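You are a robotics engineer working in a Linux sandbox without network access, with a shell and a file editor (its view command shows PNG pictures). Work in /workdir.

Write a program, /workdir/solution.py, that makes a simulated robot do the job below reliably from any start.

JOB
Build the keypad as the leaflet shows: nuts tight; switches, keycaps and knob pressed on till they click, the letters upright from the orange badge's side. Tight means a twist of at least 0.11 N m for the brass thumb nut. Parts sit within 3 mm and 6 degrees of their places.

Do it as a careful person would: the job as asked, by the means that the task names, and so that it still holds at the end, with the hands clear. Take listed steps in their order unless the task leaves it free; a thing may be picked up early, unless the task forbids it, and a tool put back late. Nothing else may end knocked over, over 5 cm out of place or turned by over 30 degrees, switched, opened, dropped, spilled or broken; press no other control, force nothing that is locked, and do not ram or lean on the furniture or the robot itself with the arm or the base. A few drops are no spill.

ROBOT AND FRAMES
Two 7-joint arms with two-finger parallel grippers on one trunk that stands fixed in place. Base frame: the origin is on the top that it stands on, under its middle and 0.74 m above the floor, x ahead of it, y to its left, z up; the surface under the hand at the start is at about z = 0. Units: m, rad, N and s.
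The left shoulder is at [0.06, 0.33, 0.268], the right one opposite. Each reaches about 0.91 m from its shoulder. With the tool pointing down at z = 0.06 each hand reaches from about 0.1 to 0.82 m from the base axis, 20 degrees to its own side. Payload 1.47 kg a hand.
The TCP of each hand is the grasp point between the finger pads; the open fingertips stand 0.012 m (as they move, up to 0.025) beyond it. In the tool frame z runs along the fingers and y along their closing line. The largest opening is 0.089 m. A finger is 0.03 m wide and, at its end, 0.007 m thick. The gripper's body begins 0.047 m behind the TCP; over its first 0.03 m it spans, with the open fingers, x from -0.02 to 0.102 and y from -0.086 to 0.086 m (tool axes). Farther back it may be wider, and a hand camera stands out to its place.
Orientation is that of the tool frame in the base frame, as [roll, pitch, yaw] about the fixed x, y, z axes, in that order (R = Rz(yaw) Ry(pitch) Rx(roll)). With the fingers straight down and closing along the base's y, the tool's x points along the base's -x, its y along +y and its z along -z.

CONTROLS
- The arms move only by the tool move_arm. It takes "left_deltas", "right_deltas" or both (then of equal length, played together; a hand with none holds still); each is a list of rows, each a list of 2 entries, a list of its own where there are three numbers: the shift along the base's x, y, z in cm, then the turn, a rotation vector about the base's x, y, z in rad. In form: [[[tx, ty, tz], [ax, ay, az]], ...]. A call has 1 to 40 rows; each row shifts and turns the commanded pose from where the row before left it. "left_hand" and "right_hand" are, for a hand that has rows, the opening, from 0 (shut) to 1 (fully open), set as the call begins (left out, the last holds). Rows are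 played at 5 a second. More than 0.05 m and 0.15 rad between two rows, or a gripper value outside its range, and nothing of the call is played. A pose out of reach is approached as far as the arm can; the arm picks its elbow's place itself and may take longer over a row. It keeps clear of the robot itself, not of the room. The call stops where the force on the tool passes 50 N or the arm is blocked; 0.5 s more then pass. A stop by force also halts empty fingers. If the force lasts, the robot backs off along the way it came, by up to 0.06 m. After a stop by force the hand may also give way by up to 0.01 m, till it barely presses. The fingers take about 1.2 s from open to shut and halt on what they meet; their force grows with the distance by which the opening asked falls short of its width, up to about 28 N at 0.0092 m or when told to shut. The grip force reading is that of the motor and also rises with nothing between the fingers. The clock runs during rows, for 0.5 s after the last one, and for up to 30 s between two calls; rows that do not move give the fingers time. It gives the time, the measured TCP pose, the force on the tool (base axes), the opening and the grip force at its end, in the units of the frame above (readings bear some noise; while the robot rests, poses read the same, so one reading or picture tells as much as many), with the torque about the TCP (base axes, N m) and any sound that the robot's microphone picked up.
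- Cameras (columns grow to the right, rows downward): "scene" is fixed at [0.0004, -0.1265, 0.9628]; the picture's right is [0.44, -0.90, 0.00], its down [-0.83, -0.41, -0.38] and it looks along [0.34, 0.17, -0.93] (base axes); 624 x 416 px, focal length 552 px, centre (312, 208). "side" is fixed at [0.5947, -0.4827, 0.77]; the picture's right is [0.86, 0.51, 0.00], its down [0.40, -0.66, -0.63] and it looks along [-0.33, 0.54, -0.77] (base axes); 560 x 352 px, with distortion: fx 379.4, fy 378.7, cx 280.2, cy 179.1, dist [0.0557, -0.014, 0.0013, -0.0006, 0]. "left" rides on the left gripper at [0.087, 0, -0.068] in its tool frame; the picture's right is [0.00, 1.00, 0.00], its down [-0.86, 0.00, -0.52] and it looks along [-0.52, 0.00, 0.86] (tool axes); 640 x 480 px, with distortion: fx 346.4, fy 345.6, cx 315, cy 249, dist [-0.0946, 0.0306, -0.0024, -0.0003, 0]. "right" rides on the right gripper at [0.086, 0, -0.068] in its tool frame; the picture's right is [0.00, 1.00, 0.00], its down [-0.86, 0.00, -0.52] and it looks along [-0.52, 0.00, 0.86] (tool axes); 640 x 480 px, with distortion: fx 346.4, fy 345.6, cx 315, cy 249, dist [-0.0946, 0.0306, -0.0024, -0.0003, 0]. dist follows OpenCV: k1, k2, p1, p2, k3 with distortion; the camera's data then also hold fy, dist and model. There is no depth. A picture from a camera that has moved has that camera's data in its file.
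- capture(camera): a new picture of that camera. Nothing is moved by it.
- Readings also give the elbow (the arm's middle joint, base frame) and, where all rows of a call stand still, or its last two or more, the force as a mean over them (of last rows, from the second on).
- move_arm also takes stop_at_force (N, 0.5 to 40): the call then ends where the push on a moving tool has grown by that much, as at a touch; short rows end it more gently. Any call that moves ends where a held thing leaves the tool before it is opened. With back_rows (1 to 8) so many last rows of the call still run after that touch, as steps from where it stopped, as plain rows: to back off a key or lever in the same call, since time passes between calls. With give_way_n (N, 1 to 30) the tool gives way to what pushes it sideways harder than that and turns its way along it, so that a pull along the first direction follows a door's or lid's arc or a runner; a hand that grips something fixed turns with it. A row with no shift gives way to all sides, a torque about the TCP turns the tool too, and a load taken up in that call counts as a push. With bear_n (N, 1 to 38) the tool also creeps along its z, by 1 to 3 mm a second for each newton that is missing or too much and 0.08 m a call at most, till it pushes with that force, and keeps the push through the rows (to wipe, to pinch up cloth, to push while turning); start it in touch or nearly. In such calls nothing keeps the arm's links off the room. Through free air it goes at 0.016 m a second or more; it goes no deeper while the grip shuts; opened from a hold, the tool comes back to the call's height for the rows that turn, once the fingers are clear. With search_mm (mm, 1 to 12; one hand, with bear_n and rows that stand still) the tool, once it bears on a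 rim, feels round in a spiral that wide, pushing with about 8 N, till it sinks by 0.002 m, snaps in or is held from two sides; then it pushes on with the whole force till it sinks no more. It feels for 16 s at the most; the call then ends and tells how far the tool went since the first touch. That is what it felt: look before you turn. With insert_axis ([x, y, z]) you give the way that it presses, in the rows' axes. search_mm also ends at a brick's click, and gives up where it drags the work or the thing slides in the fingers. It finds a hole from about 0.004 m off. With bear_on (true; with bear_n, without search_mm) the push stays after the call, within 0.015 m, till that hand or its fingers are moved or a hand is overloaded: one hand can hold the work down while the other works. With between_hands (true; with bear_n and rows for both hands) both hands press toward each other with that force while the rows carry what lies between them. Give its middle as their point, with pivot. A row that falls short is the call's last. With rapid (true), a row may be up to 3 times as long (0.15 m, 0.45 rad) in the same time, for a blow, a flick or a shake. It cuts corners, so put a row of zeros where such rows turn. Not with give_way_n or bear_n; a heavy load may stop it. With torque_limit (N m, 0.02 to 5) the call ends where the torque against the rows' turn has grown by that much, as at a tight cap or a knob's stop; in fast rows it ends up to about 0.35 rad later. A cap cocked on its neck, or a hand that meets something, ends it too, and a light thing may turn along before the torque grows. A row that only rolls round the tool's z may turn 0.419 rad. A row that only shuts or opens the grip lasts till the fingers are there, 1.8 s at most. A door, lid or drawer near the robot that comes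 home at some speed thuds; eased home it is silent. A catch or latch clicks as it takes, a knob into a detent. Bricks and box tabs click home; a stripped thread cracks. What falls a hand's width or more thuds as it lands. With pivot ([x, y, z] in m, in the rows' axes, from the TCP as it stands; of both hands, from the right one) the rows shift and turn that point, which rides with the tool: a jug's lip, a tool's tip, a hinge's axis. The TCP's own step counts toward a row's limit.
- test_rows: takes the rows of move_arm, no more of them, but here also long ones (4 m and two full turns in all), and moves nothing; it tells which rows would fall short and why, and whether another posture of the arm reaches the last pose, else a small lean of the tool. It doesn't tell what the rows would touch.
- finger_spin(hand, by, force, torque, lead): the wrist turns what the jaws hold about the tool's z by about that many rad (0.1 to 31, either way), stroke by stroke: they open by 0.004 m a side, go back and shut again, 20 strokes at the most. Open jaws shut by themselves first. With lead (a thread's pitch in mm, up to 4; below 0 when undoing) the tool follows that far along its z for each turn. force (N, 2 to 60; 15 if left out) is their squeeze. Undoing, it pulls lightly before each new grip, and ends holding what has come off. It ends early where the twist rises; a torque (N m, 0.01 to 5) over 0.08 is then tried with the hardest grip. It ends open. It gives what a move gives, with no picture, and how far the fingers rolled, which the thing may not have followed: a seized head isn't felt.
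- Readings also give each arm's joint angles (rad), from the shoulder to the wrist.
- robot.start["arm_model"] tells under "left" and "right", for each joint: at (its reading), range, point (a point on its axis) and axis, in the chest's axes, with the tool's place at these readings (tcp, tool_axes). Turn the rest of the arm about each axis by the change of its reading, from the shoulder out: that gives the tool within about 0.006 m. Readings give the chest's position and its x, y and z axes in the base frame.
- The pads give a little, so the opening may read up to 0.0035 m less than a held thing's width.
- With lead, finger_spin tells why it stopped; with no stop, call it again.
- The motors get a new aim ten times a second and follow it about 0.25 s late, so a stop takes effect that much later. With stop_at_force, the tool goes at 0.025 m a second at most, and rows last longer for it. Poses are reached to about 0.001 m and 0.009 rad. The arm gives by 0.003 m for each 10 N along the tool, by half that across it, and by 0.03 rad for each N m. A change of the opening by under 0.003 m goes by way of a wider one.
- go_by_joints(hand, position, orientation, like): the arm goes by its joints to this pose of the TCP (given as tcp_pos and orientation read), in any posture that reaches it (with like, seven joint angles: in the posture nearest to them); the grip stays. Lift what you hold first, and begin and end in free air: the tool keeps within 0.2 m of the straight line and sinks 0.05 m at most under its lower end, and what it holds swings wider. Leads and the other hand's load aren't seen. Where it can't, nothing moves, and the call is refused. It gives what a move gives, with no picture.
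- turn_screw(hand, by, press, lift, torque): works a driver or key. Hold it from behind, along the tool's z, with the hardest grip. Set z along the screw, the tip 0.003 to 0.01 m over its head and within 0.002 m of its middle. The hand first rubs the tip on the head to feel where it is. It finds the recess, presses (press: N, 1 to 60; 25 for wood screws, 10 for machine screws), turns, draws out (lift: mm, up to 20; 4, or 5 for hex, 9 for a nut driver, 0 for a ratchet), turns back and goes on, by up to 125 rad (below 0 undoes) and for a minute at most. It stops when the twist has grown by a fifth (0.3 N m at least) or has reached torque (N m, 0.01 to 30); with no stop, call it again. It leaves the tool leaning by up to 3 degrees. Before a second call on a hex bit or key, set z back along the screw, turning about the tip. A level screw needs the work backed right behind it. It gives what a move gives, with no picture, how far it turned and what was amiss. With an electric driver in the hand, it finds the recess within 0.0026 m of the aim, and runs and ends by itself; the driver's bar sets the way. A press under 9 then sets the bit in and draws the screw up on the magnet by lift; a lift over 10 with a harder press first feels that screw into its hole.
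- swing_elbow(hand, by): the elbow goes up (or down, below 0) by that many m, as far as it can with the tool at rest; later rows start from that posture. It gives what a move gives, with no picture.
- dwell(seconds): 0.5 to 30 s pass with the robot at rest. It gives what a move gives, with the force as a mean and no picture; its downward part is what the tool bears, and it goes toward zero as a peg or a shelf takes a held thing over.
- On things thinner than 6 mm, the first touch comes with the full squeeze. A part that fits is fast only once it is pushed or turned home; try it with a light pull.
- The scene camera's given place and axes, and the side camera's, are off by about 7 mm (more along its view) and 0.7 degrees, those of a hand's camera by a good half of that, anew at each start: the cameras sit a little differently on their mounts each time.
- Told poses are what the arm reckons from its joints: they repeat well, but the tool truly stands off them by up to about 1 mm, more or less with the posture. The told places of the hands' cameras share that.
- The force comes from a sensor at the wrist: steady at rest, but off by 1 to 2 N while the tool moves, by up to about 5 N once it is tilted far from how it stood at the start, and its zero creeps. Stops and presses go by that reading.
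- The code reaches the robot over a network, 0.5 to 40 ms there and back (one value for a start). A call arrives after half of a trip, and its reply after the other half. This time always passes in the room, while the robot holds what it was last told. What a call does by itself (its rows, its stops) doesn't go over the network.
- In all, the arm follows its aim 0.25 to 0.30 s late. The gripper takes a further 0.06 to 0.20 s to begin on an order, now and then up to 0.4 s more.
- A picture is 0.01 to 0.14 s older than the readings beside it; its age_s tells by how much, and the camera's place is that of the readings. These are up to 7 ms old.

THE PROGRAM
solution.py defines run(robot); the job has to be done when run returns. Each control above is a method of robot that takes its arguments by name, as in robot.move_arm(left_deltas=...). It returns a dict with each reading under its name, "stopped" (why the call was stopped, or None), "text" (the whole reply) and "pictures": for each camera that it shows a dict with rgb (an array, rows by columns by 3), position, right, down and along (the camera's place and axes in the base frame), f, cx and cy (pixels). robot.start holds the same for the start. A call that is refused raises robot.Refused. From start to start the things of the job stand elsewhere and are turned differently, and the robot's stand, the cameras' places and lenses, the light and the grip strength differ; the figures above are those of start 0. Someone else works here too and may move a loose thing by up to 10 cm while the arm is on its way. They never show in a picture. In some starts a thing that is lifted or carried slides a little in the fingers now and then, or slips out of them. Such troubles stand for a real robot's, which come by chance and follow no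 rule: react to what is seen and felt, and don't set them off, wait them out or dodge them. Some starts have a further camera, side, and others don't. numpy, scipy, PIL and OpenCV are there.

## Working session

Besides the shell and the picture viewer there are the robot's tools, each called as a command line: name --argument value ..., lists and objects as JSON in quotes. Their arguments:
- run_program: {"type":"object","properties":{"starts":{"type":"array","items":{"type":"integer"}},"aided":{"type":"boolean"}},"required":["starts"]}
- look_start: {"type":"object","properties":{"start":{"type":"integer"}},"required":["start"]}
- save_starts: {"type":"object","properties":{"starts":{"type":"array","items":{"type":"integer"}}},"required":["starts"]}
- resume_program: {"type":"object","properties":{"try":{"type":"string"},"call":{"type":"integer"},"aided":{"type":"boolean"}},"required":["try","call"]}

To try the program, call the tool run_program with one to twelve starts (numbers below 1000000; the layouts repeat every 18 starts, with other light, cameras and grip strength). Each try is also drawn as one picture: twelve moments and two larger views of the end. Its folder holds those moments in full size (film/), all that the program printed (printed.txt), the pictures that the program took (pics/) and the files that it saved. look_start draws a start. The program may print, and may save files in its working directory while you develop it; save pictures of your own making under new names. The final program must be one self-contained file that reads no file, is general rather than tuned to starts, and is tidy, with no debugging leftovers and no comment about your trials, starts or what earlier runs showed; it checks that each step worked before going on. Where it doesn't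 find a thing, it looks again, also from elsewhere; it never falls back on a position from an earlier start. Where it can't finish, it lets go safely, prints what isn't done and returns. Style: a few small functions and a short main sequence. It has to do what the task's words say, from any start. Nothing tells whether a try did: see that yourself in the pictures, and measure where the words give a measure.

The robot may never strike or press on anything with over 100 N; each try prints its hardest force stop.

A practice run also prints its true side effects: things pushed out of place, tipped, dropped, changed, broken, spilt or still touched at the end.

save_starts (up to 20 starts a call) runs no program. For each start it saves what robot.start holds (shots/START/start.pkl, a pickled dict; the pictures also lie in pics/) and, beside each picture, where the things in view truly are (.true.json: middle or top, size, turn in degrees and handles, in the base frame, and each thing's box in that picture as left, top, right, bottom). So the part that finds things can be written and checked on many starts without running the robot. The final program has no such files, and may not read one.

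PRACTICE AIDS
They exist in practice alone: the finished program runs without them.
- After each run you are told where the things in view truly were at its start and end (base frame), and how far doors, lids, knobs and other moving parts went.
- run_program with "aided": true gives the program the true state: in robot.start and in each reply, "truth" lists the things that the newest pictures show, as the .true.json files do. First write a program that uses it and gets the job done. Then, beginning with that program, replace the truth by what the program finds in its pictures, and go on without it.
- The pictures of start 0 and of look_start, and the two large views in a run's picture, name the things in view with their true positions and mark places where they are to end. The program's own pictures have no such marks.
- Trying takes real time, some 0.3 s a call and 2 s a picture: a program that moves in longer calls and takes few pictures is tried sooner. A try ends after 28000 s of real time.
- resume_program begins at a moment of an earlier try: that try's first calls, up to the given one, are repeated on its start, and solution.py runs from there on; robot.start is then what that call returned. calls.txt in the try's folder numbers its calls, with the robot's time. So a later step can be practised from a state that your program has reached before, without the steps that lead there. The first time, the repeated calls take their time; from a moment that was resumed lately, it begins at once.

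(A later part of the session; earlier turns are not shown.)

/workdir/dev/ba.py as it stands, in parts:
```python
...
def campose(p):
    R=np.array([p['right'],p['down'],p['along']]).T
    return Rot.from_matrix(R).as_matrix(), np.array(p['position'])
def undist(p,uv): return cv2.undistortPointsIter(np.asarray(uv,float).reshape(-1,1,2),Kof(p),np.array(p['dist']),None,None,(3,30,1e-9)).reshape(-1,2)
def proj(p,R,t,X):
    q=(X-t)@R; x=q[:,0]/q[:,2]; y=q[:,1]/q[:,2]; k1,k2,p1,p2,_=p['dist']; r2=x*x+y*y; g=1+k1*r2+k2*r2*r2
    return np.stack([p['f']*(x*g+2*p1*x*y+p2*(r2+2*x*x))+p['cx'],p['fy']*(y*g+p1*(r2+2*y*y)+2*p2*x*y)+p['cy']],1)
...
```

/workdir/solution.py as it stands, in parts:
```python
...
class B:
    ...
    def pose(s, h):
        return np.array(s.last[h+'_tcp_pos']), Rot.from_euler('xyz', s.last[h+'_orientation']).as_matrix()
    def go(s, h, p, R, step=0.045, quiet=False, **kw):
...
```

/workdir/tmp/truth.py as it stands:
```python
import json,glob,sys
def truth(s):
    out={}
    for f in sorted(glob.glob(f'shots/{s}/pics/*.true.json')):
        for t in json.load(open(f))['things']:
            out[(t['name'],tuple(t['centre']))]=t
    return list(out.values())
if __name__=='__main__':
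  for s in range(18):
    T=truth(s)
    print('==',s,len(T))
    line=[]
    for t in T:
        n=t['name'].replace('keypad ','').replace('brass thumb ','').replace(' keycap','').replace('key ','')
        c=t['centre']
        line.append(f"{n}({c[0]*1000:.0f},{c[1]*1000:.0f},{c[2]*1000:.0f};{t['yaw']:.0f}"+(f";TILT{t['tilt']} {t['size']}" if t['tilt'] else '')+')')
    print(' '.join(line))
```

```bash
cd /workdir; cat runs/004_start0/out.txt | cut -c1-170 | awk '{print NR": "$0}' | tail -42
```

```text
1: go left [0.3  0.45 0.35] err [-0.6 -0.3 -0.4] [-6.5895 -4.0052  1.5795] None F [0.3, 0.2, 0.9] w 0.0889 0.1 2.2
2: go right [ 0.3598 -0.081   0.0542] err [-0.0642 -0.9     0.1056] [1.3512 0.3024 4.4348] None F [-0.6, 0.0, -0.4] w 0.0889 0.0 5.7
3: go right [ 0.3634 -0.0651  0.0552] err [ 0.4666 -0.3908  0.1997] [-0.6286 -0.2147 -4.4116] None F [-0.1, -0.5, -0.2] w 0.0889 0.0 10.7
4: go right [ 0.348  -0.0692  0.0542] err [ 4.4906  0.7358 43.9056] [-106.4995   47.3781 -161.6903] None F [-0.2, 0.0, -0.1] w 0.0889 0.1 14.3
5: go right [ 0.348  -0.0455  0.0566] err [-0.6283 -0.5991 -0.6876] [-2.3022  1.4349  3.9087] None F [-0.3, -0.2, 0.6] w 0.0889 0.0 18.0
6: go right [ 0.3535 -0.0952  0.0542] err [-0.3082 -0.3322  0.2963] [-0.009   3.6088 -0.847 ] None F [-0.2, -0.4, 0.0] w 0.0889 0.0 24.6
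7: go right [ 0.4308 -0.02    0.0522] err [ 0.1358 -0.6    -0.6944] [ 7.3075  2.2686 -4.0564] None F [-0.8, 0.5, 0.3] w 0.0889 0.0 28.9
8: go right [ 0.4344 -0.0041  0.0532] err [-0.2334 -0.3908 -0.1003] [-6.9347 -3.8531  2.5459] None F [-0.2, 0.4, -0.1] w 0.0889 0.1 33.0
9: go right [ 0.4245 -0.0342  0.0522] err [0.1918 0.4678 0.5963] [0.6695 1.8625 0.8513] None F [-0.4, 0.0, 0.1] w 0.0889 0.1 40.3
10: go right [ 0.2488 -0.011   0.0522] err [-0.2642 -0.3    -0.5944] [ 1.3545  2.2989 -0.7519] None F [-0.2, 0.4, 0.0] w 0.0889 0.2 44.9
11: go right [0.2524 0.0049 0.0532] err [ 0.3666 -0.0908 -0.1003] [-4.1541 -0.9697 -2.4294] None F [-0.8, 0.1, -0.1] w 0.0889 0.0 48.9
12: go right [0.237  0.0008 0.0522] err [ 0.0906  0.2358 -0.6944] [-0.2993  1.3519  1.4348] None F [-0.4, 0.3, -0.1] w 0.0889 0.1 52.9
13: go right [0.237  0.0245 0.0546] err [ 0.5717 -1.7991 44.7124] [79.6977  1.5851  3.9657] None F [-0.1, -0.2, 0.2] w 0.0889 0.2 56.8
14: go right [ 0.3068 -0.19    0.0532] err [ 7.3358 36.2    40.4056] [-53.5912  64.1919 134.7179] stopped in row 2 (right hand): the arm was blocked (forearm on something out
15: go right [ 0.3104 -0.1741  0.0542] err [ 2.2666 21.8092 45.6997] [ 146.0473 -417.4573 -511.2701] stopped in row 2 (right hand): the arm was blocked (forearm on something 
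16: go right [ 0.295  -0.1782  0.0532] err [26.9906 26.7358 52.2056] [ -148.471     -9.7995 -1194.3772] stopped in row 2 (right hand): the arm was blocked (forearm on somethi
17: go right [ 0.295  -0.1545  0.0556] err [-0.3283  0.2009  0.2124] [-9.3048 -3.2252  0.1468] None F [-0.3, -0.4, 0.5] w 0.0889 0.1 80.8
18: go right [ 0.3005 -0.2042  0.0532] err [-0.7082 -0.0322 -0.5037] [-3.057   0.411  -0.1517] None F [-0.5, 0.0, 0.3] w 0.0889 0.0 87.4
19: go right [ 0.234  -0.1875  0.0875] err [36.598  -9.007  14.7653] [   44.0181  -272.4299 -1258.9639] stopped in row 3 (right hand): the arm was blocked (forearm on somethi
20: go right [ 0.234  -0.2317  0.0754] err [48.4332 35.6102 37.3923] [ -421.8044    92.874  -1207.7176] stopped in row 2 (right hand): the arm was blocked (forearm on somethi
21: go right [ 0.2533 -0.19    0.1127] err [ 0.0536 -0.1    -0.1328] [ 1.5    -0.7004 -1.1273] None F [-0.3, -0.4, 0.0] w 0.0889 0.1 104.4
22: go right [ 0.345  -0.3071  0.0527] err [-66.4023  95.1482  60.4701] [ -561.5768   547.6975 -1144.5465] stopped in row 2 (right hand): the arm was blocked (forearm on some
23: go right [ 0.345  -0.2931  0.0577] err [-39.0135  50.3754  48.2747] [ -68.9905  133.9085 -791.5834] stopped in row 3 (right hand): the arm was blocked (forearm on somethi
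24: go right [ 0.369  -0.2853  0.0605] err [-0.5366  0.651  -0.6377] [-1.0262  8.0061  3.1809] None F [-0.1, -0.2, 0.2] w 0.0889 0.0 118.5
25: go right [ 0.3318 -0.04    0.0632] err [ 0.4358 -0.8     0.0056] [-0.503   0.3001 -0.7207] None F [-0.6, 0.2, 0.2] w 0.0889 0.0 122.7
26: go right [ 0.3354 -0.0241  0.0642] err [-0.2334  0.2092 -0.4003] [ 0.1095 -2.3269 -0.4203] None F [-0.4, 0.2, -0.5] w 0.0889 0.2 126.2
27: go right [ 0.32   -0.0282  0.0632] err [ 2.4906  1.2358 31.7056] [-31.9018  12.7121 -57.3988] None F [-0.4, 0.0, -0.3] w 0.0889 0.0 130.0
28: go right [ 0.3  -0.15  0.25] err [-0.1 -1.   0.2] [-1.5911 -2.0013  1.5911] None F [-0.3, 0.0, 0.2] w 0.0889 0.0 133.0
29: go left [0.33 0.12 0.12] err [ 0.2 -0.2  0.4] [3.5903 3.0029 1.5873] None F [0.1, -0.3, 0.8] w 0.0889 0.1 135.4
30:    left [0.3306, 0.1202, 0.1206] [-3.14, 0.0, -3.14] None F [0.4, 0.0, 0.2] T [0.0, 0.07, 0.0] w 0.0889 0.0 136.2 ['hardest press of base, trunk or arm so far: 226 N', 's
31: go right [0.3299 0.0067 0.2163] err [ 0.2902 -0.5235 -0.7788] [-1.2796  6.8096  0.8382] None F [0.2, 0.2, -0.4] w 0.0889 0.1 139.2
32: go right [0.2364 0.0021 0.2308] err [-1.2109  0.3371  0.2287] [-1.1299 -5.7615 -5.4424] None F [-0.8, 1.2, -0.4] w 0.0889 0.1 140.8
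33: go left [0.33 0.12 0.12] err [ 0.8  0.  -1.3] [-2.9976 -1.5972  1.4097] None F [0.2, -0.1, 0.5] w 0.0889 0.1 144.1
34: go right [ 0.3299 -0.0206  0.2099] err [-9.288   1.9957  3.112 ] [ -5.1104   6.4167 -52.5208] None F [-0.7, 0.5, -0.6] w 0.0889 0.0 145.6
35: go left [0.33 0.12 0.12] err [-0.3 -0.1  0.8] [-0.4073  0.0003 -1.5927] None F [0.5, -0.1, 0.6] w 0.0889 0.1 148.6
36:    left [0.3297, 0.12, 0.1205] [3.142, 0.0, 3.14] None F [0.4, 0.0, 0.6] T [0.0, 0.06, 0.0] w 0.0172 0.0 150.4 ['hardest press of base, trunk or arm so far: 226 N', 'stop
37: go right [0.3299 0.0067 0.2163] err [ 0.0902  0.0765 -0.2788] [ 2.7071  2.8344 -1.2085] None F [-0.3, -0.1, -0.5] w 0.0889 0.1 151.9
38: go right [0.2364 0.0021 0.2308] err [-0.4109 -0.1629  0.0287] [-4.7495 -3.9111 -1.0424] None F [-0.6, 0.3, 0.1] w 0.0889 0.0 153.5
39: go left [0.33 0.12 0.12] err [-1.2  0.   0.3] [-3.9972  5.5946 -2.6038] None F [0.4, 0.0, 0.5] w 0.0172 0.0 156.5
40: go right [ 0.3299 -0.0206  0.2099] err [-7.488   2.1957  2.612 ] [ -7.9742  10.1821 -54.1099] None F [-0.7, 0.2, -0.2] w 0.0889 0.1 158.3
41: go left [0.33 0.12 0.12] err [0.3 0.1 0.5] [3.585  2.0136 7.5891] None F [0.1, 0.1, 0.2] w 0.0172 0.1 161.2
```

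View /workdir/runs/004_start0/film.png

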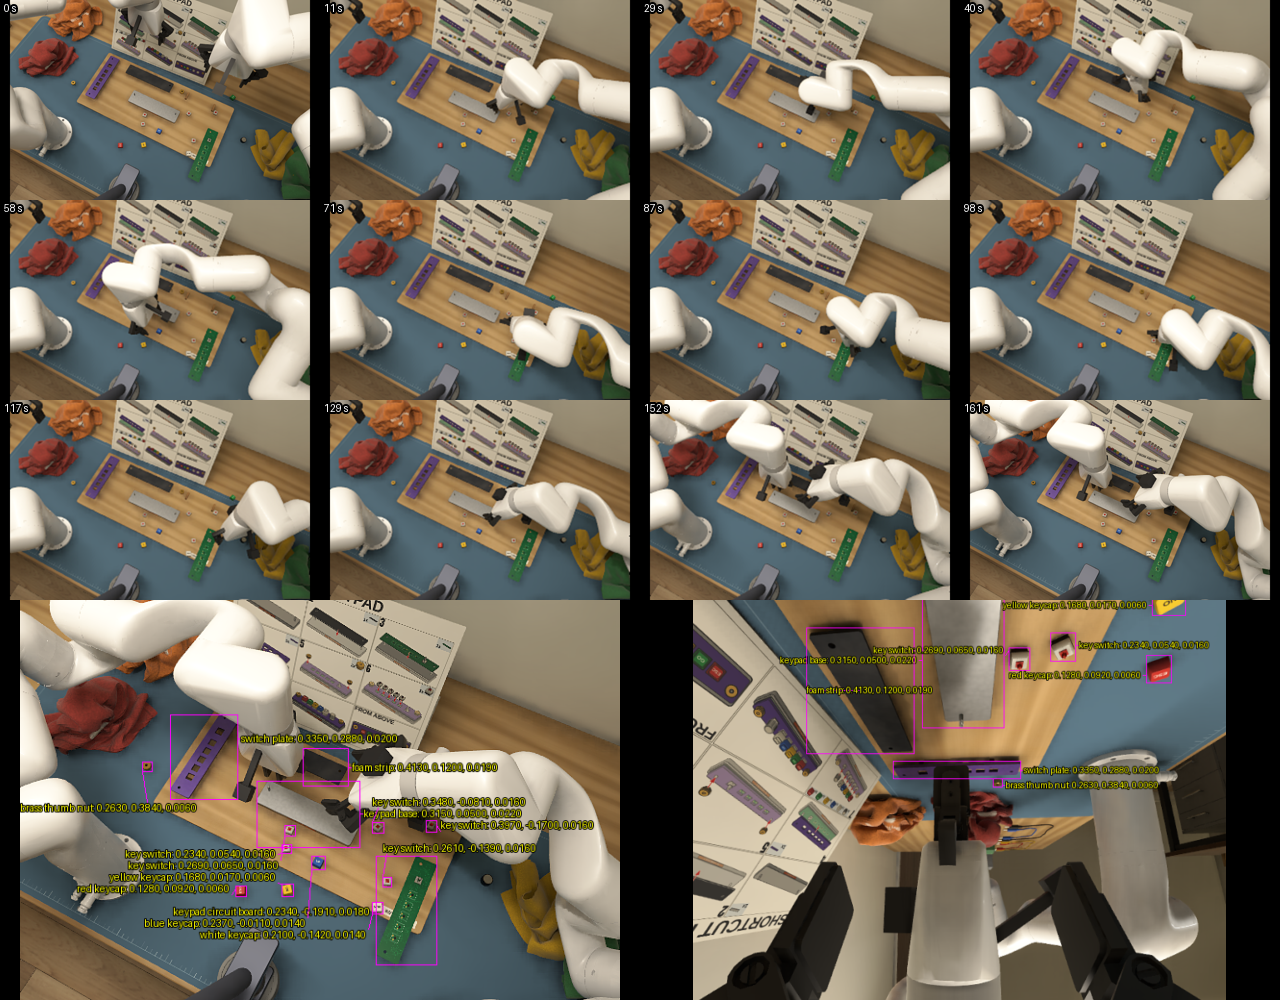

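```bash
cd /workdir; sed -n 14p runs/004_start0/out.txt; sed -n 30p runs/004_start0/out.txt;  python3 -c "
import cv2, numpy as np, pickle,sys
sys.path.insert(0,'dev')
from ba import *
L=pickle.load(open('runs/004_start0/log.pkl','rb'))
for i,l in enumerate(L): print(i,l['tag'],l['read']['right_tcp_pos'],l['read']['right_elbow'],l['read']['right_joint angles'])
def crop(l,n=45,k=4):
    R,t=campose(l['pic']); u,v=proj(l['pic'],R,t,np.array([l['c']]))[0]
    return cv2.resize(cv2.getRectSubPix(l['pic']['rgb'],(2*n,2*n),(u,v))[::-1,::-1,::-1],None,fx=k,fy=k,interpolation=cv2.INTER_CUBIC)
c=[crop(L[i],55,3) for i in (0,1,3,4, 5,6,7,22, 8,9,10,11, 15,16,23,24)]
cv2.imwrite('tmp/a.png',np.vstack([np.hstack(c[i*4:i*4+4]) for i in range(4)]))
"
```

```text
go right [ 0.3068 -0.19    0.0532] err [ 7.3358 36.2    40.4056] [-53.5912  64.1919 134.7179] stopped in row 2 (right hand): the arm was blocked (forearm on something outside); the commanded pose is now the measured one F [-0.3, 0.2, 0.2] w 0.0889 0.0 66.8
   left [0.3306, 0.1202, 0.1206] [-3.14, 0.0, -3.14] None F [0.4, 0.0, 0.2] T [0.0, 0.07, 0.0] w 0.0889 0.0 136.2 ['hardest press of base, trunk or arm so far: 226 N', 'stops so far: 14']
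0 switch [0.3597, -0.0819, 0.0543] [0.103, -0.2921, 0.5601] [0.653, 0.016, 0.079, 2.674, -1.522, 0.36, -0.976]
1 switch [0.3639, -0.0655, 0.0554] [0.244, -0.4231, 0.4829] [2.419, -0.723, -1.716, 2.417, -0.998, 0.89, -2.512]
2 switch [0.3525, -0.0685, 0.0981] [0.229, -0.5671, 0.2041] [2.009, -1.81, -1.473, 2.627, -1.604, 1.379, -3.061]
3 switch [0.3474, -0.0461, 0.0559] [0.3459, -0.3559, 0.3449] [2.868, -1.297, -1.606, 2.042, -1.262, 1.857, -2.964]
4 switch [0.3532, -0.0955, 0.0545] [0.2809, -0.4041, 0.453] [2.592, -0.873, -1.663, 2.356, -1.187, 1.384, -0.269]
5 nut [0.4309, -0.0206, 0.0515] [0.297, -0.4061, 0.4309] [2.623, -0.949, -1.742, 2.382, -1.813, 1.178, -1.148]
6 nut [0.4342, -0.0045, 0.0531] [0.3269, -0.4089, 0.3732] [2.665, -1.182, -1.7, 2.039, -1.278, 1.29, -2.447]
7 nut [0.4247, -0.0337, 0.0528] [0.2969, -0.3342, 0.448] [2.916, -0.848, -1.925, 2.012, -1.126, 1.351, -0.405]
8 cap [0.2485, -0.0113, 0.0516] [0.2458, -0.3328, 0.501] [2.836, -0.653, -1.581, 2.635, -1.536, 1.154, -0.744]
9 cap [0.2528, 0.0048, 0.0531] [0.3129, -0.3991, 0.4088] [2.672, -1.066, -1.595, 2.443, -1.253, 1.176, -2.033]
10 cap [0.2371, 0.001, 0.0515] [0.277, -0.5279, 0.3159] [2.225, -1.374, -1.754, 2.759, -1.862, 0.787, -2.775]
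11 cap [0.2376, 0.0227, 0.0993] [0.3231, -0.2989, 0.4031] [3.06, -1.091, -1.58, 2.079, -1.014, 1.677, -2.78]
12 enc [0.3141, -0.1538, 0.0936] [0.1571, -0.5619, 0.428] [1.775, -1.068, -1.157, 2.971, -1.613, 1.19, -1.473]
13 enc [0.3127, -0.1523, 0.0999] [0.138, -0.555, 0.4467] [1.709, -1.0, -1.098, 2.953, -1.504, 1.087, -1.667]
14 enc [0.322, -0.1515, 0.1054] [0.106, -0.5461, 0.468] [1.574, -0.913, -1.054, 2.957, -1.487, 0.908, -1.84]
15 enc [0.2947, -0.1543, 0.0558] [0.2751, -0.439, 0.4421] [2.452, -0.937, -1.557, 2.494, -1.089, 1.534, -3.023]
16 enc [0.2998, -0.2042, 0.0527] [0.1301, -0.423, 0.5421] [1.794, -0.44, -1.162, 2.791, -0.97, 0.958, -0.496]
17 pcb [0.2706, -0.1965, 0.1023] [0.0949, -0.548, 0.4679] [1.543, -0.939, -0.895, 2.943, -1.03, 1.171, -1.974]
18 pcb [0.2824, -0.1961, 0.1128] [0.0519, -0.5381, 0.4809] [1.358, -0.895, -0.77, 2.965, -0.962, 1.037, -2.175]
19 pcb [0.2534, -0.1901, 0.1126] [0.1021, -0.5101, 0.501] [1.548, -0.738, -1.082, 2.721, -0.456, 1.171, -2.196]
20 knob [0.2786, -0.212, 0.1132] [0.0691, -0.5352, 0.483] [1.393, -0.84, -1.042, 2.78, -0.607, 1.126, -2.543]
21 knob [0.306, -0.2427, 0.106] [0.0678, -0.5399, 0.4791] [1.382, -0.85, -1.103, 2.754, -0.749, 1.154, -2.986]
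22 knob [0.3685, -0.2846, 0.0599] [0.199, -0.505, 0.4649] [2.005, -0.817, -1.653, 2.384, -0.925, 1.44, -2.929]
23 stud [0.3322, -0.0408, 0.0632] [0.089, -0.2821, 0.5601] [2.012, 0.026, -1.107, 2.646, -1.297, 0.422, -1.037]
24 stud [0.3352, -0.0239, 0.0638] [0.2392, -0.3831, 0.5] [2.573, -0.628, -1.737, 2.398, -0.895, 0.843, -2.459]
25 stud [0.3225, -0.027, 0.0949] [0.2469, -0.5569, 0.311] [2.08, -1.422, -1.576, 2.649, -1.536, 0.913, -3.056]
26 other [0.3302, 0.0062, 0.2155] [0.2851, -0.5182, 0.214] [2.278, -1.82, -1.196, 2.525, -1.452, 1.335, -3.065]
27 other [0.2352, 0.0024, 0.231] [0.293, -0.5009, 0.3381] [2.361, -1.436, -0.937, 2.793, -1.545, 1.403, -1.927]
28 other [0.3206, -0.0186, 0.213] [0.2471, -0.533, 0.1559] [2.135, -2.023, -1.23, 2.665, -1.546, 1.374, -3.065]
29 other [0.33, 0.0068, 0.216] [0.2861, -0.5141, 0.206] [2.292, -1.85, -1.189, 2.527, -1.473, 1.36, -3.06]
30 other [0.236, 0.0019, 0.2308] [0.2883, -0.505, 0.346] [2.337, -1.41, -0.935, 2.791, -1.529, 1.37, -1.939]
31 other [0.3224, -0.0184, 0.2125] [0.2479, -0.5321, 0.1569] [2.138, -2.019, -1.229, 2.658, -1.545, 1.375, -3.063]
```

View /workdir/tmp/a.png

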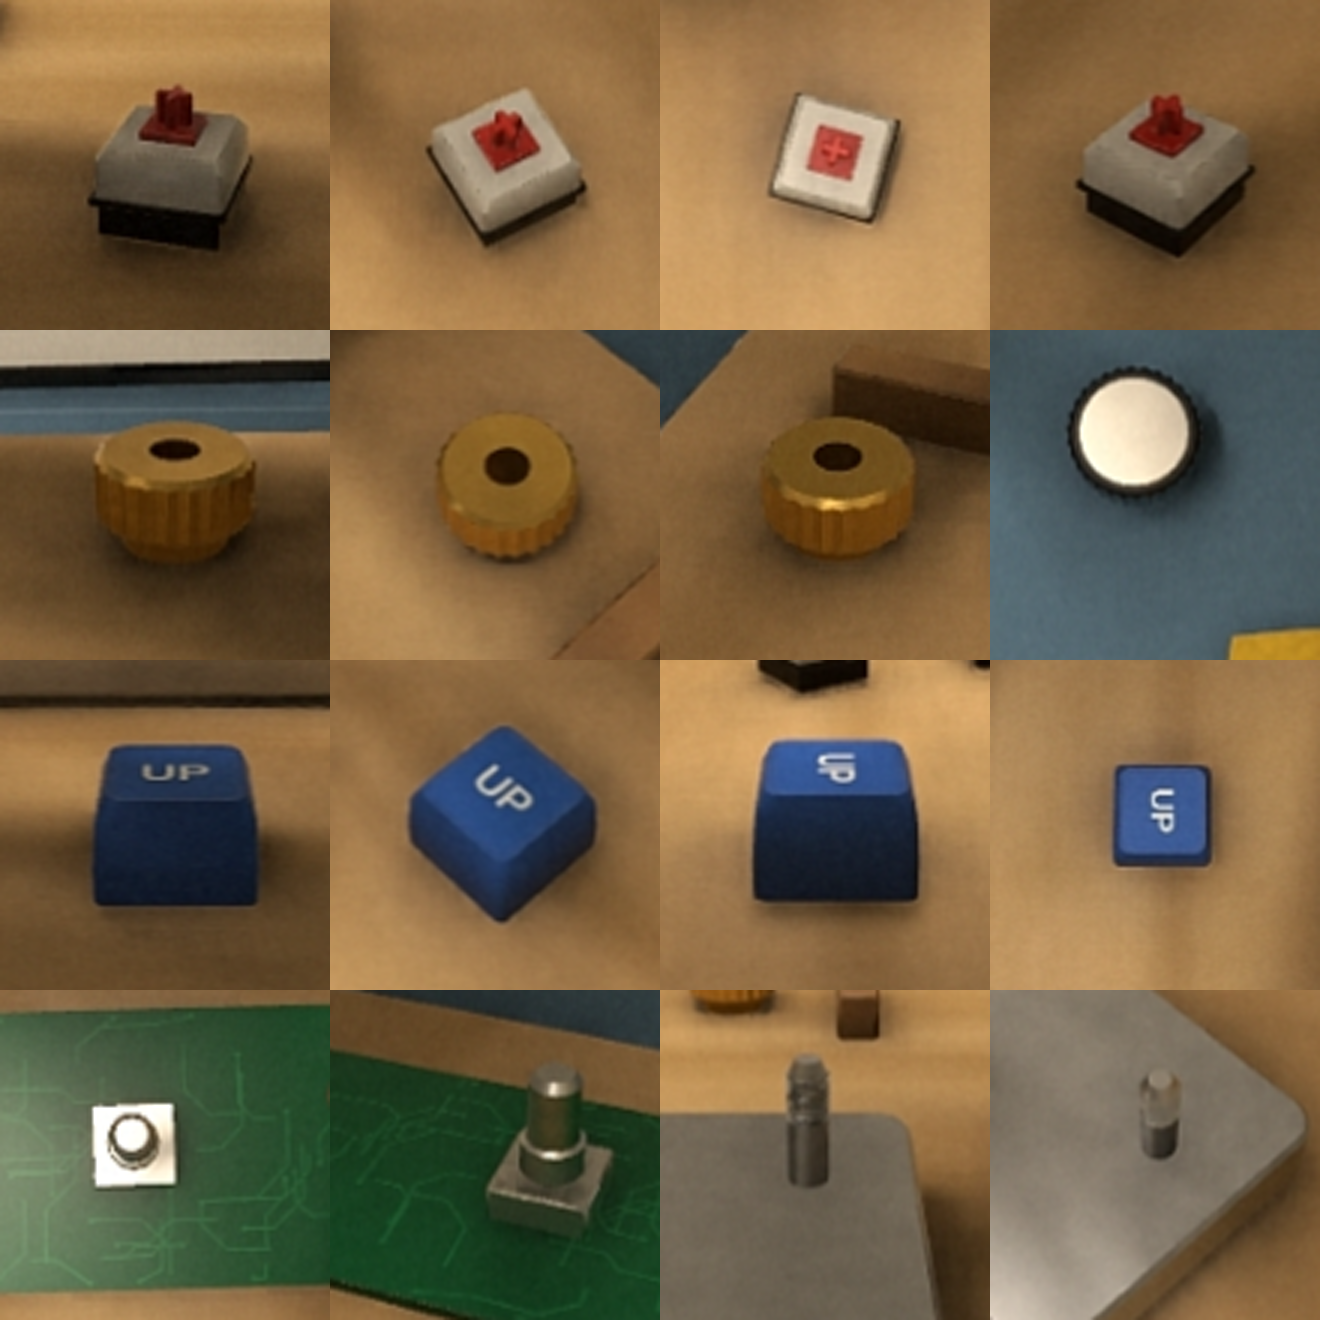

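```bash
cd /workdir
python3 -c "
import cv2, numpy as np, pickle,sys
sys.path.insert(0,'dev')
from ba import *
L=pickle.load(open('runs/004_start0/log.pkl','rb'))
M=pickle.load(open('runs/004_start17/log.pkl','rb'))
def crop(l,n=45,k=4):
    R,t=campose(l['pic']); u,v=proj(l['pic'],R,t,np.array([l['c']]))[0]
    return cv2.resize(cv2.getRectSubPix(l['pic']['rgb'],(2*n,2*n),(u,v))[::-1,::-1,::-1],None,fx=k,fy=k,interpolation=cv2.INTER_CUBIC)
a=np.hstack([crop(M[0],40,4),crop(M[1],40,4),crop(M[2],40,4),crop(M[7],80,2)])
f=lambda l:l['pic']['rgb'][::-1,::-1,::-1]
cv2.imwrite('tmp/a.png',np.vstack([a,np.hstack([f(M[3]),f(M[5])]),np.hstack([f(L[29]),f(L[31])])]))
"
```

```text
(no output)
```

View /workdir/tmp/a.png

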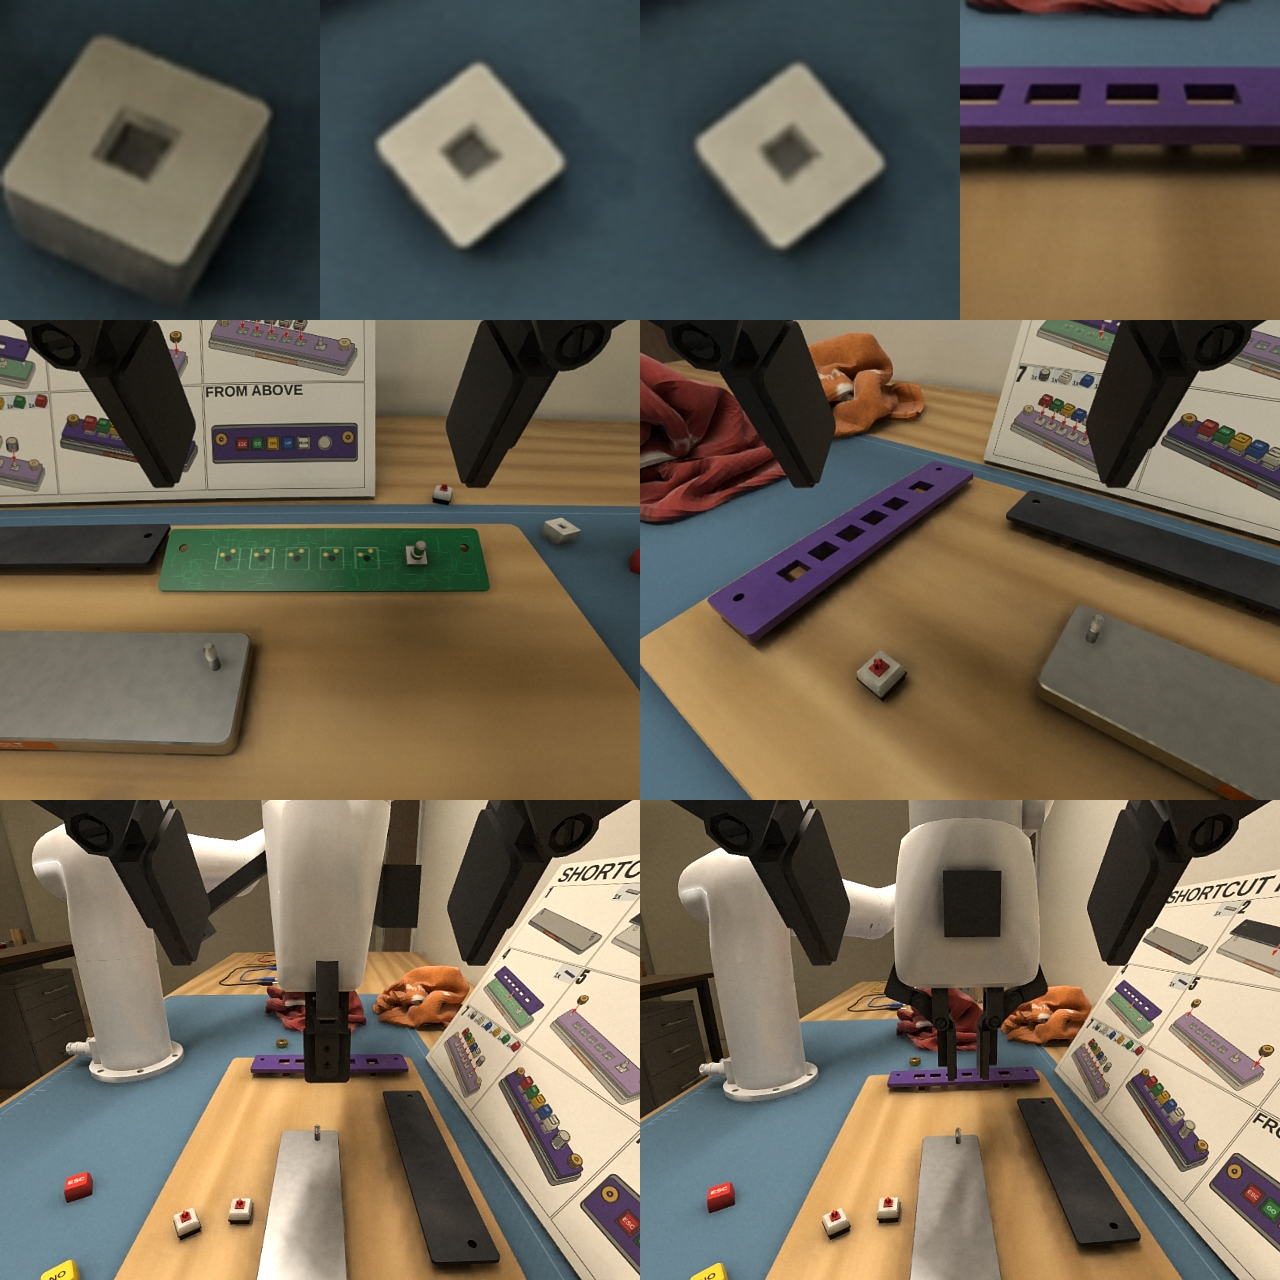

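```bash
cd /workdir
cat > dev/p1_geometry.py <<'E'
import cv2
import numpy as np
from scipy.spatial import ConvexHull
from scipy.spatial.transform import Rotation

MM = 0.001
X, Y, Z = np.eye(3)


# ---------------------------------------------------------------- poses

def pose(at=(0, 0, 0), turn=(0, 0, 0)):
    """A 4x4 pose from a place and a rotation vector or matrix."""
    T = np.eye(4)
    turn = np.asarray(turn, float)
    T[:3, :3] = turn if turn.ndim == 2 else cv2.Rodrigues(turn)[0]
    T[:3, 3] = at
    return T


def inv(T):
    return pose(-T[:3, :3].T @ T[:3, 3], T[:3, :3].T)


def apply(T, points):
    return np.asarray(points, float) @ T[:3, :3].T + T[:3, 3]


def rotvec(R):
    return Rotation.from_matrix(R).as_rotvec()


def unit(v):
    return v / np.maximum(np.linalg.norm(v, axis=-1, keepdims=True), 1e-12)


def grid(*axes):
    return np.stack(np.meshgrid(*axes, indexing='ij'), -1).reshape(-1, len(axes))


# ---------------------------------------------------------------- shapes

def ring(z, w, d=None, corner=0.0, at=(0, 0)):
    """A rounded rectangle w by d at height z, all in mm; a circle if d is None."""
    if d is None:
        a = np.linspace(0, 2 * np.pi, 24, endpoint=False)
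        xy = w / 2 * 1.004 * np.c_[np.cos(a), np.sin(a)]
    else:
        xy = np.array([(sx * (w / 2 - corner + corner * np.cos(a)), sy * (d / 2 - corner + corner * np.sin(a)))
                       for sx in (-1, 1) for sy in (-1, 1) for a in np.linspace(0, np.pi / 2, 5)])
    return np.c_[xy + at, np.full(len(xy), z)] * MM


class Solid:
    """A convex body of one paint: the hull of some points."""

    def __init__(self, paint, *points):
        hull = ConvexHull(np.unique(np.vstack(points).round(7), axis=0))
        self.paint, self.corners = paint, hull.points[hull.vertices]
        self.faces, self.normals = hull.points[hull.simplices], hull.equations[:, :3]
        self.planes = np.unique(hull.equations.round(7), axis=0)
        f, k = np.nonzero(hull.neighbors > np.arange(len(hull.simplices))[:, None])
        sides = np.stack([self.normals[f], self.normals[hull.neighbors[f, k]]], 1)
        ends = np.stack([self.faces[f, (k + 1) % 3], self.faces[f, (k + 2) % 3]], 1)
        bend = (sides[:, 0] * sides[:, 1]).sum(1)
        self.sides, self.ends, self.sharp = sides[bend < 0.9999], ends[bend < 0.9999], bend[bend < 0.9999] < 0.8

    def edges(self, eye, step):
        """Points and directions along the outline and the creases that face the eye."""
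        facing = np.einsum('ijk,ik->ij', self.sides, eye - self.ends[:, 0]) > 0
        ends = self.ends[(facing.sum(1) == 1) | (facing.all(1) & self.sharp)]
        run = ends[:, 1] - ends[:, 0]
        length = np.linalg.norm(run, axis=1)
        total = np.cumsum(length)
        marks = np.arange(step / 2, total[-1], step) if len(ends) else np.zeros(0)
        i = np.searchsorted(total, marks)
        return ends[i, 1] - run[i] * ((total[i] - marks) / length[i])[:, None], unit(run[i])

    def hides(self, eye, points, margin=-0.02 * MM):
        """Which points lie behind or inside the body, grown by the margin."""
        n, c = self.planes[:, :3], self.planes[:, 3] - margin
        start = eye @ n.T + c
        rate = points @ n.T + c - start
        t = -start / np.where(np.abs(rate) < 1e-12, 1e-12, rate)
        return np.where(rate < 0, t, 0).max(-1) < np.minimum(np.where(rate >= 0, t, 1).min(-1), 1)


def prism(paint, z0, z1, *outline, **where):
    return Solid(paint, ring(z0, *outline, **where), ring(z1, *outline, **where))


def mark(paint, z, *outline, **where):
    """A hole or a print on a face at height z."""
    return prism(paint, z - 0.015, z + 0.015, *outline, **where)
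E
cat > dev/fitdev.py <<'E'
"""Development fitter: general least squares over named parameters using edges."""
import sys, pickle
sys.path.insert(0,'/workdir/dev')
from p1_geometry import *
np.set_printoptions(precision=3, suppress=True, linewidth=200)
CAMR = np.array([[0,1,0],[-0.8563,0,-0.5165],[-0.5165,0,0.8563]]).T
class V:
    def __init__(s,l,gamma=1.0):
        p=l['pic']; s.p=p; s.l=l
        s.told=pose(p['position'],Rotation.from_matrix(np.array([p['right'],p['down'],p['along']]).T).as_matrix())
        r=l['read']; h=l['cam']
        s.tool=pose(r[h+'_tcp_pos'],Rotation.from_euler('xyz',r[h+'_orientation']).as_matrix()); s.w=r[h+'_width']
        s.img=(255*(p['rgb']/255.)**gamma).astype(np.float32)
    def proj(s,q):
        p=s.p; x=q[...,0]/q[...,2]; y=q[...,1]/q[...,2]; k1,k2,p1,p2,_=p['dist']; r2=x*x+y*y; g=1+k1*r2+k2*r2*r2
        return np.stack([p['f']*(x*g+2*p1*x*y+p2*(r2+2*x*x))+p['cx'],p['fy']*(y*g+p1*(r2+2*y*y)+2*p2*x*y)+p['cy']],-1)
    def search(s,uv,n,r,polar=0):
        st=np.arange(-r-1,r+1.01,0.5); t=np.c_[-n[:,1],n[:,0]]
        prof=0
        for k in (-1,0,1):
            P=(uv[:,None]+st[None,:,None]*n[:,None]+k*t[:,None]).astype(np.float32)
            prof=prof+cv2.remap(s.img,P[...,0],P[...,1],cv2.INTER_CUBIC)/3
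        d=prof[:,2:]-prof[:,:-2]
        g=np.linalg.norm(d,axis=2); st=st[1:-1]
        pk=(g[:,1:-1]>=g[:,:-2])&(g[:,1:-1]>g[:,2:])
        sc=g[:,1:-1]*pk*np.exp(-0.5*(st[1:-1]/(0.7*r))**2)
        i=sc.argmax(1)+1; a=np.arange(len(i))
        gm,g0,gp=g[a,i-1],g[a,i],g[a,i+1]
        off=st[i]+0.25*(gm-gp)/np.minimum(gm-2*g0+gp,-1e-6)
        return off,np.where(sc.max(1)>0,g0,0)
def samples(v,C,solids,step=1.5*MM,occ=()):
    """C: model->camera"""
    eye=inv(C)[:3,3]; out=[]
    for k,so in enumerate(solids):
        P,D=so.edges(eye,step); ok=np.ones(len(P),bool)
        for o in solids:
            if o is not so: ok&=~o.hides(eye,P)
        q=apply(C,P); ok&=(q[:,2]>0.02)&(np.hypot(q[:,0],q[:,1])<1.4*q[:,2])
        for Co,os_ in occ:
            for o in os_: ok&=~o.hides(inv(Co)[:3,3],apply(inv(Co),q),1.5*MM)
        out.append((P[ok],D[ok],np.full(ok.sum(),k)))
    P,D,K=[np.concatenate(a) for a in zip(*out)]
    uv=v.proj(apply(C,P)); t=unit(v.proj(apply(C,P+1e-4*D))-uv)
    ok=(uv>6).all(1)&(uv[:,0]<633)&(uv[:,1]<473)
    return P[ok],uv[ok],np.c_[t[:,1],-t[:,0]][ok],K[ok]
def draw(v,uvs,box=None,k=3,flip=True):
    im=v.p['rgb'][:,:,::-1]
    uv=np.vstack(uvs)
    if box is None: box=(0,0,640,480)
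    x0,y0,x1,y1=[int(a) for a in box]
    im=cv2.warpAffine(im,np.array([[k,0,-k*x0+(k-1)/2],[0,k,-k*y0+(k-1)/2]],float),(k*(x1-x0),k*(y1-y0)),flags=cv2.INTER_CUBIC)
    for u in uv: cv2.circle(im,tuple(np.round((k*(u-[x0,y0])+(k-1)/2)*16).astype(int)),14,(255,0,255),-1,cv2.LINE_AA,4)
    return im[::-1,::-1].copy() if flip else im
E
cat > dev/cal1.py <<'E'
from fitdev import *
import json
def slab(w,d,h,c): return [prism('x',0,h,w,d,c)]
FING=[Solid('k',np.array([(x,s*y,z) for x in(-18,18) for y in (42,60) for z in (-50,15)])*MM) for s in(-1,1)]+[Solid('k',np.array([(x,s*y,z) for x in(-18,18) for y in (42,90) for z in (-70,-25)])*MM) for s in(-1,1)]
def run(path,verbose=True,gamma=1.0):
    L=[l for l in pickle.load(open(path,'rb')) if l['tag']=='cal']
    Vs=[V(l,gamma) for l in L]
    T={}
    for l in L:
        for t in l['truth']: T[t['name']]=t
    objs=[]
    for n,w,d,h,c,z in (('keypad base',200,52,9,4,8),('foam strip',196,42,3,2,17),('switch plate',196,42,5,2,17)):
        t=T[n]; so=slab(w,d,h,c)
        if n=='switch plate':
            so=[mark('x',5,196,42,2)]
        else: so=[mark('x',h,w,d,c)]
        objs.append((so,pose([t['centre'][0],t['centre'][1],z*MM],np.radians(t['yaw'])*Z)))
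    nv=len(Vs); x=np.zeros(6+6*3+6*nv)
    def C(x,i,j):
        dv=x[24+6*i:30+6*i]; v=Vs[i]
        cam=v.tool@pose(dv[:3],dv[3:])@inv(v.tool)@v.told@pose(x[:3],x[3:6])
        do=x[6+6*j:12+6*j]
        return inv(cam)@objs[j][1]@pose(do[:3],do[3:]),inv(cam)@v.tool
    sig=np.r_[[4e-3]*3,[7e-3]*3,np.tile([1e-3,1e-3,1e-3,2e-3,2e-3,3e-3],3),np.tile([3e-4]*3+[1e-3]*3,nv)]
    for r in (14,12,8,6,4,3,2,2,2):
        J=[];R=[];W=[];info=[]
        for i,v in enumerate(Vs):
            for j,(so,_) in enumerate(objs):
                c,ct=C(x,i,j)
                P,uv,n,K=samples(v,c,so,3*MM,[(ct,FING)])
                if len(P)<3: continue
                off,g=v.search(uv,n,r)
                Jl=np.zeros((len(P),len(x)))
                for k in list(range(6))+list(range(6+6*j,12+6*j))+list(range(24+6*i,30+6*i)):
                    y=x.copy(); y[k]+=1e-6
                    Jl[:,k]=((v.proj(apply(C(y,i,j)[0],P))-uv)*n).sum(1)/1e-6
                J.append(Jl);R.append(off);W.append(np.clip(g/15,0,1)**2); info.append((i,uv))
        J=np.vstack(J);R=np.concatenate(R);W=np.concatenate(W); dx=np.zeros(len(x))
        s2=sig.copy()
        if r>5: s2[24:]*=0.1; s2[6:24]*=0.3
        for it in range(8):
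            e=R-J@dx; w=W/(1+(e/(0.25*r))**2)**2/1.0**2
            H=J.T@(J*w[:,None])+np.diag(1/s2**2)
            dx=np.linalg.solve(H,J.T@(w*R)-x/s2**2)
        x+=dx
    if verbose:
        print('res',np.median(np.abs(e)),'cam',x[:6]*1e3,'sd',np.sqrt(np.diag(np.linalg.inv(H)))[:6]*1e3)
        print(x[6:24].reshape(-1,6)*1e3); print(x[24:].reshape(-1,6)*1e3)
        ims=[draw(Vs[i],[u for k,u in info if k==i],k=1) for i in (0,2,3,8)]
        cv2.imwrite('/workdir/tmp/a.png',np.vstack([np.hstack(ims[:2]),np.hstack(ims[2:])]))
    M=[inv(v.tool)@v.told for v in Vs]
    m=pose(np.mean([a[:3,3] for a in M],0),Rotation.from_matrix([a[:3,:3] for a in M]).mean().as_matrix())
    print('told mount',m[:3,3]*1e3,m[:3,:3].round(5).tolist(), np.std([a[:3,3] for a in M],0)*1e3)
    return m@pose(x[:3],x[3:6])
if __name__=='__main__':
    out={}
    for s in (16,0): out[s]=run(f'/workdir/runs/003_start{s}/log.pkl')
    pickle.dump(out,open('/workdir/tmp/mounts.pkl','wb'))
E
cd dev; python3 cal1.py
```

```text
res 0.13089175621224622 cam [-0.752 -3.807  2.534 -4.471  3.816  0.882] sd [0.189 0.195 0.282 0.525 0.712 1.084]
[[-0.318  0.468  1.699  0.929 -2.357 -1.785]
 [-0.416  0.265 -0.173  2.021  1.235 -0.398]
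 [-0.087  1.267 -0.149  1.217 -0.061 -0.052]]
[[-0.255 -0.011  0.418  0.502  0.678 -0.19 ]
 [-0.023 -0.304  0.531  0.405  0.113  1.467]
 [ 0.064  0.096  0.223 -0.022  0.611 -0.867]
 [-0.124  0.332 -0.097 -0.563  0.099 -0.222]
 [-0.267 -0.12  -0.596  0.326 -0.306  0.234]
 [ 0.263  0.145 -0.772 -0.238 -1.979  0.04 ]
 [-0.188  0.119 -0.221 -0.504 -0.293  0.354]
 [-0.057 -0.543  0.348  0.916  0.106  0.063]
 [ 0.012  0.138 -0.023 -0.631 -0.508 -1.275]
 [ 0.206 -0.007  0.344  0.28   0.552 -0.316]
 [ 0.382  0.153 -0.132 -0.546  0.806  0.678]]
told mount [ 86.597  -0.02  -67.756] [[-0.0005, -0.85589, -0.51716], [1.0, -0.00052, -0.00011], [-0.00018, -0.51716, 0.85589]] [0.176 0.235 0.213]
res 0.15190175965029623 cam [ 2.269 -1.298 -8.701  1.128 -3.675  1.643] sd [0.229 0.224 0.284 0.688 0.89  1.154]
[[-0.703  0.407  0.897  0.223 -0.56   2.029]
 [-0.493  0.289 -1.144  0.654  1.286  1.097]
 [-0.356  0.633 -0.813 -0.02  -0.266 -0.088]]
[[-0.559 -0.035  0.11   0.529 -0.096  0.562]
 [ 0.212 -0.001  0.05  -0.096 -0.032  0.062]
 [-0.188  0.164  0.131 -0.148 -0.196 -0.152]
 [ 0.266  0.121  0.039  0.136  0.6   -0.357]
 [-0.11   0.385 -0.09  -0.266 -0.163 -0.243]
 [ 0.062 -0.178 -0.243  0.189 -0.956  0.88 ]
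 [ 0.199 -0.377 -0.541 -0.063  0.696  0.528]
 [-0.027 -0.126 -0.361 -0.462  0.33   0.396]
 [ 0.046  0.197  0.676  0.264 -0.501 -0.947]
 [ 0.124 -0.214  0.305  0.223  0.261 -0.545]
 [ 0.006  0.076 -0.112 -0.247  0.093 -0.099]]
told mount [ 86.595  -0.037 -67.592] [[0.00262, -0.85607, -0.51685], [1.0, 0.00237, 0.00115], [0.00024, -0.51685, 0.85608]] [0.176 0.227 0.168]
```

```bash
cd /workdir/dev; cat > cal2.py <<'E'
from fitdev import *
M=pickle.load(open('/workdir/tmp/mounts.pkl','rb'))
L=[l for l in pickle.load(open('/workdir/runs/003_start0/log.pkl','rb')) if l['tag']=='finger']
def crop(l,box,k=4):
    x0,y0,x1,y1=box
    im=(255*(l['pic']['rgb'][:,:,::-1]/255.)**0.55).astype(np.uint8)
    im=cv2.resize(im[y0:y1,x0:x1],None,fx=k,fy=k,interpolation=cv2.INTER_CUBIC)
    for x in range((x0+19)//20*20,x1,20): cv2.putText(im,str(x),((x-x0)*k,12),0,0.4,(0,0,255)); cv2.line(im,((x-x0)*k+2,0),((x-x0)*k+2,20),(0,0,255))
    for y in range((y0+19)//20*20,y1,20): cv2.putText(im,str(y),(0,(y-y0)*k),0,0.4,(0,0,255)); cv2.line(im,(0,(y-y0)*k+2),(20,(y-y0)*k+2),(0,0,255))
    return im
cv2.imwrite('/workdir/tmp/a.png',np.hstack([crop(L[0],(30,280,200,480)),crop(L[4],(160,280,300,480))]))
E
python3 cal2.py
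```

```text
(no output)
```

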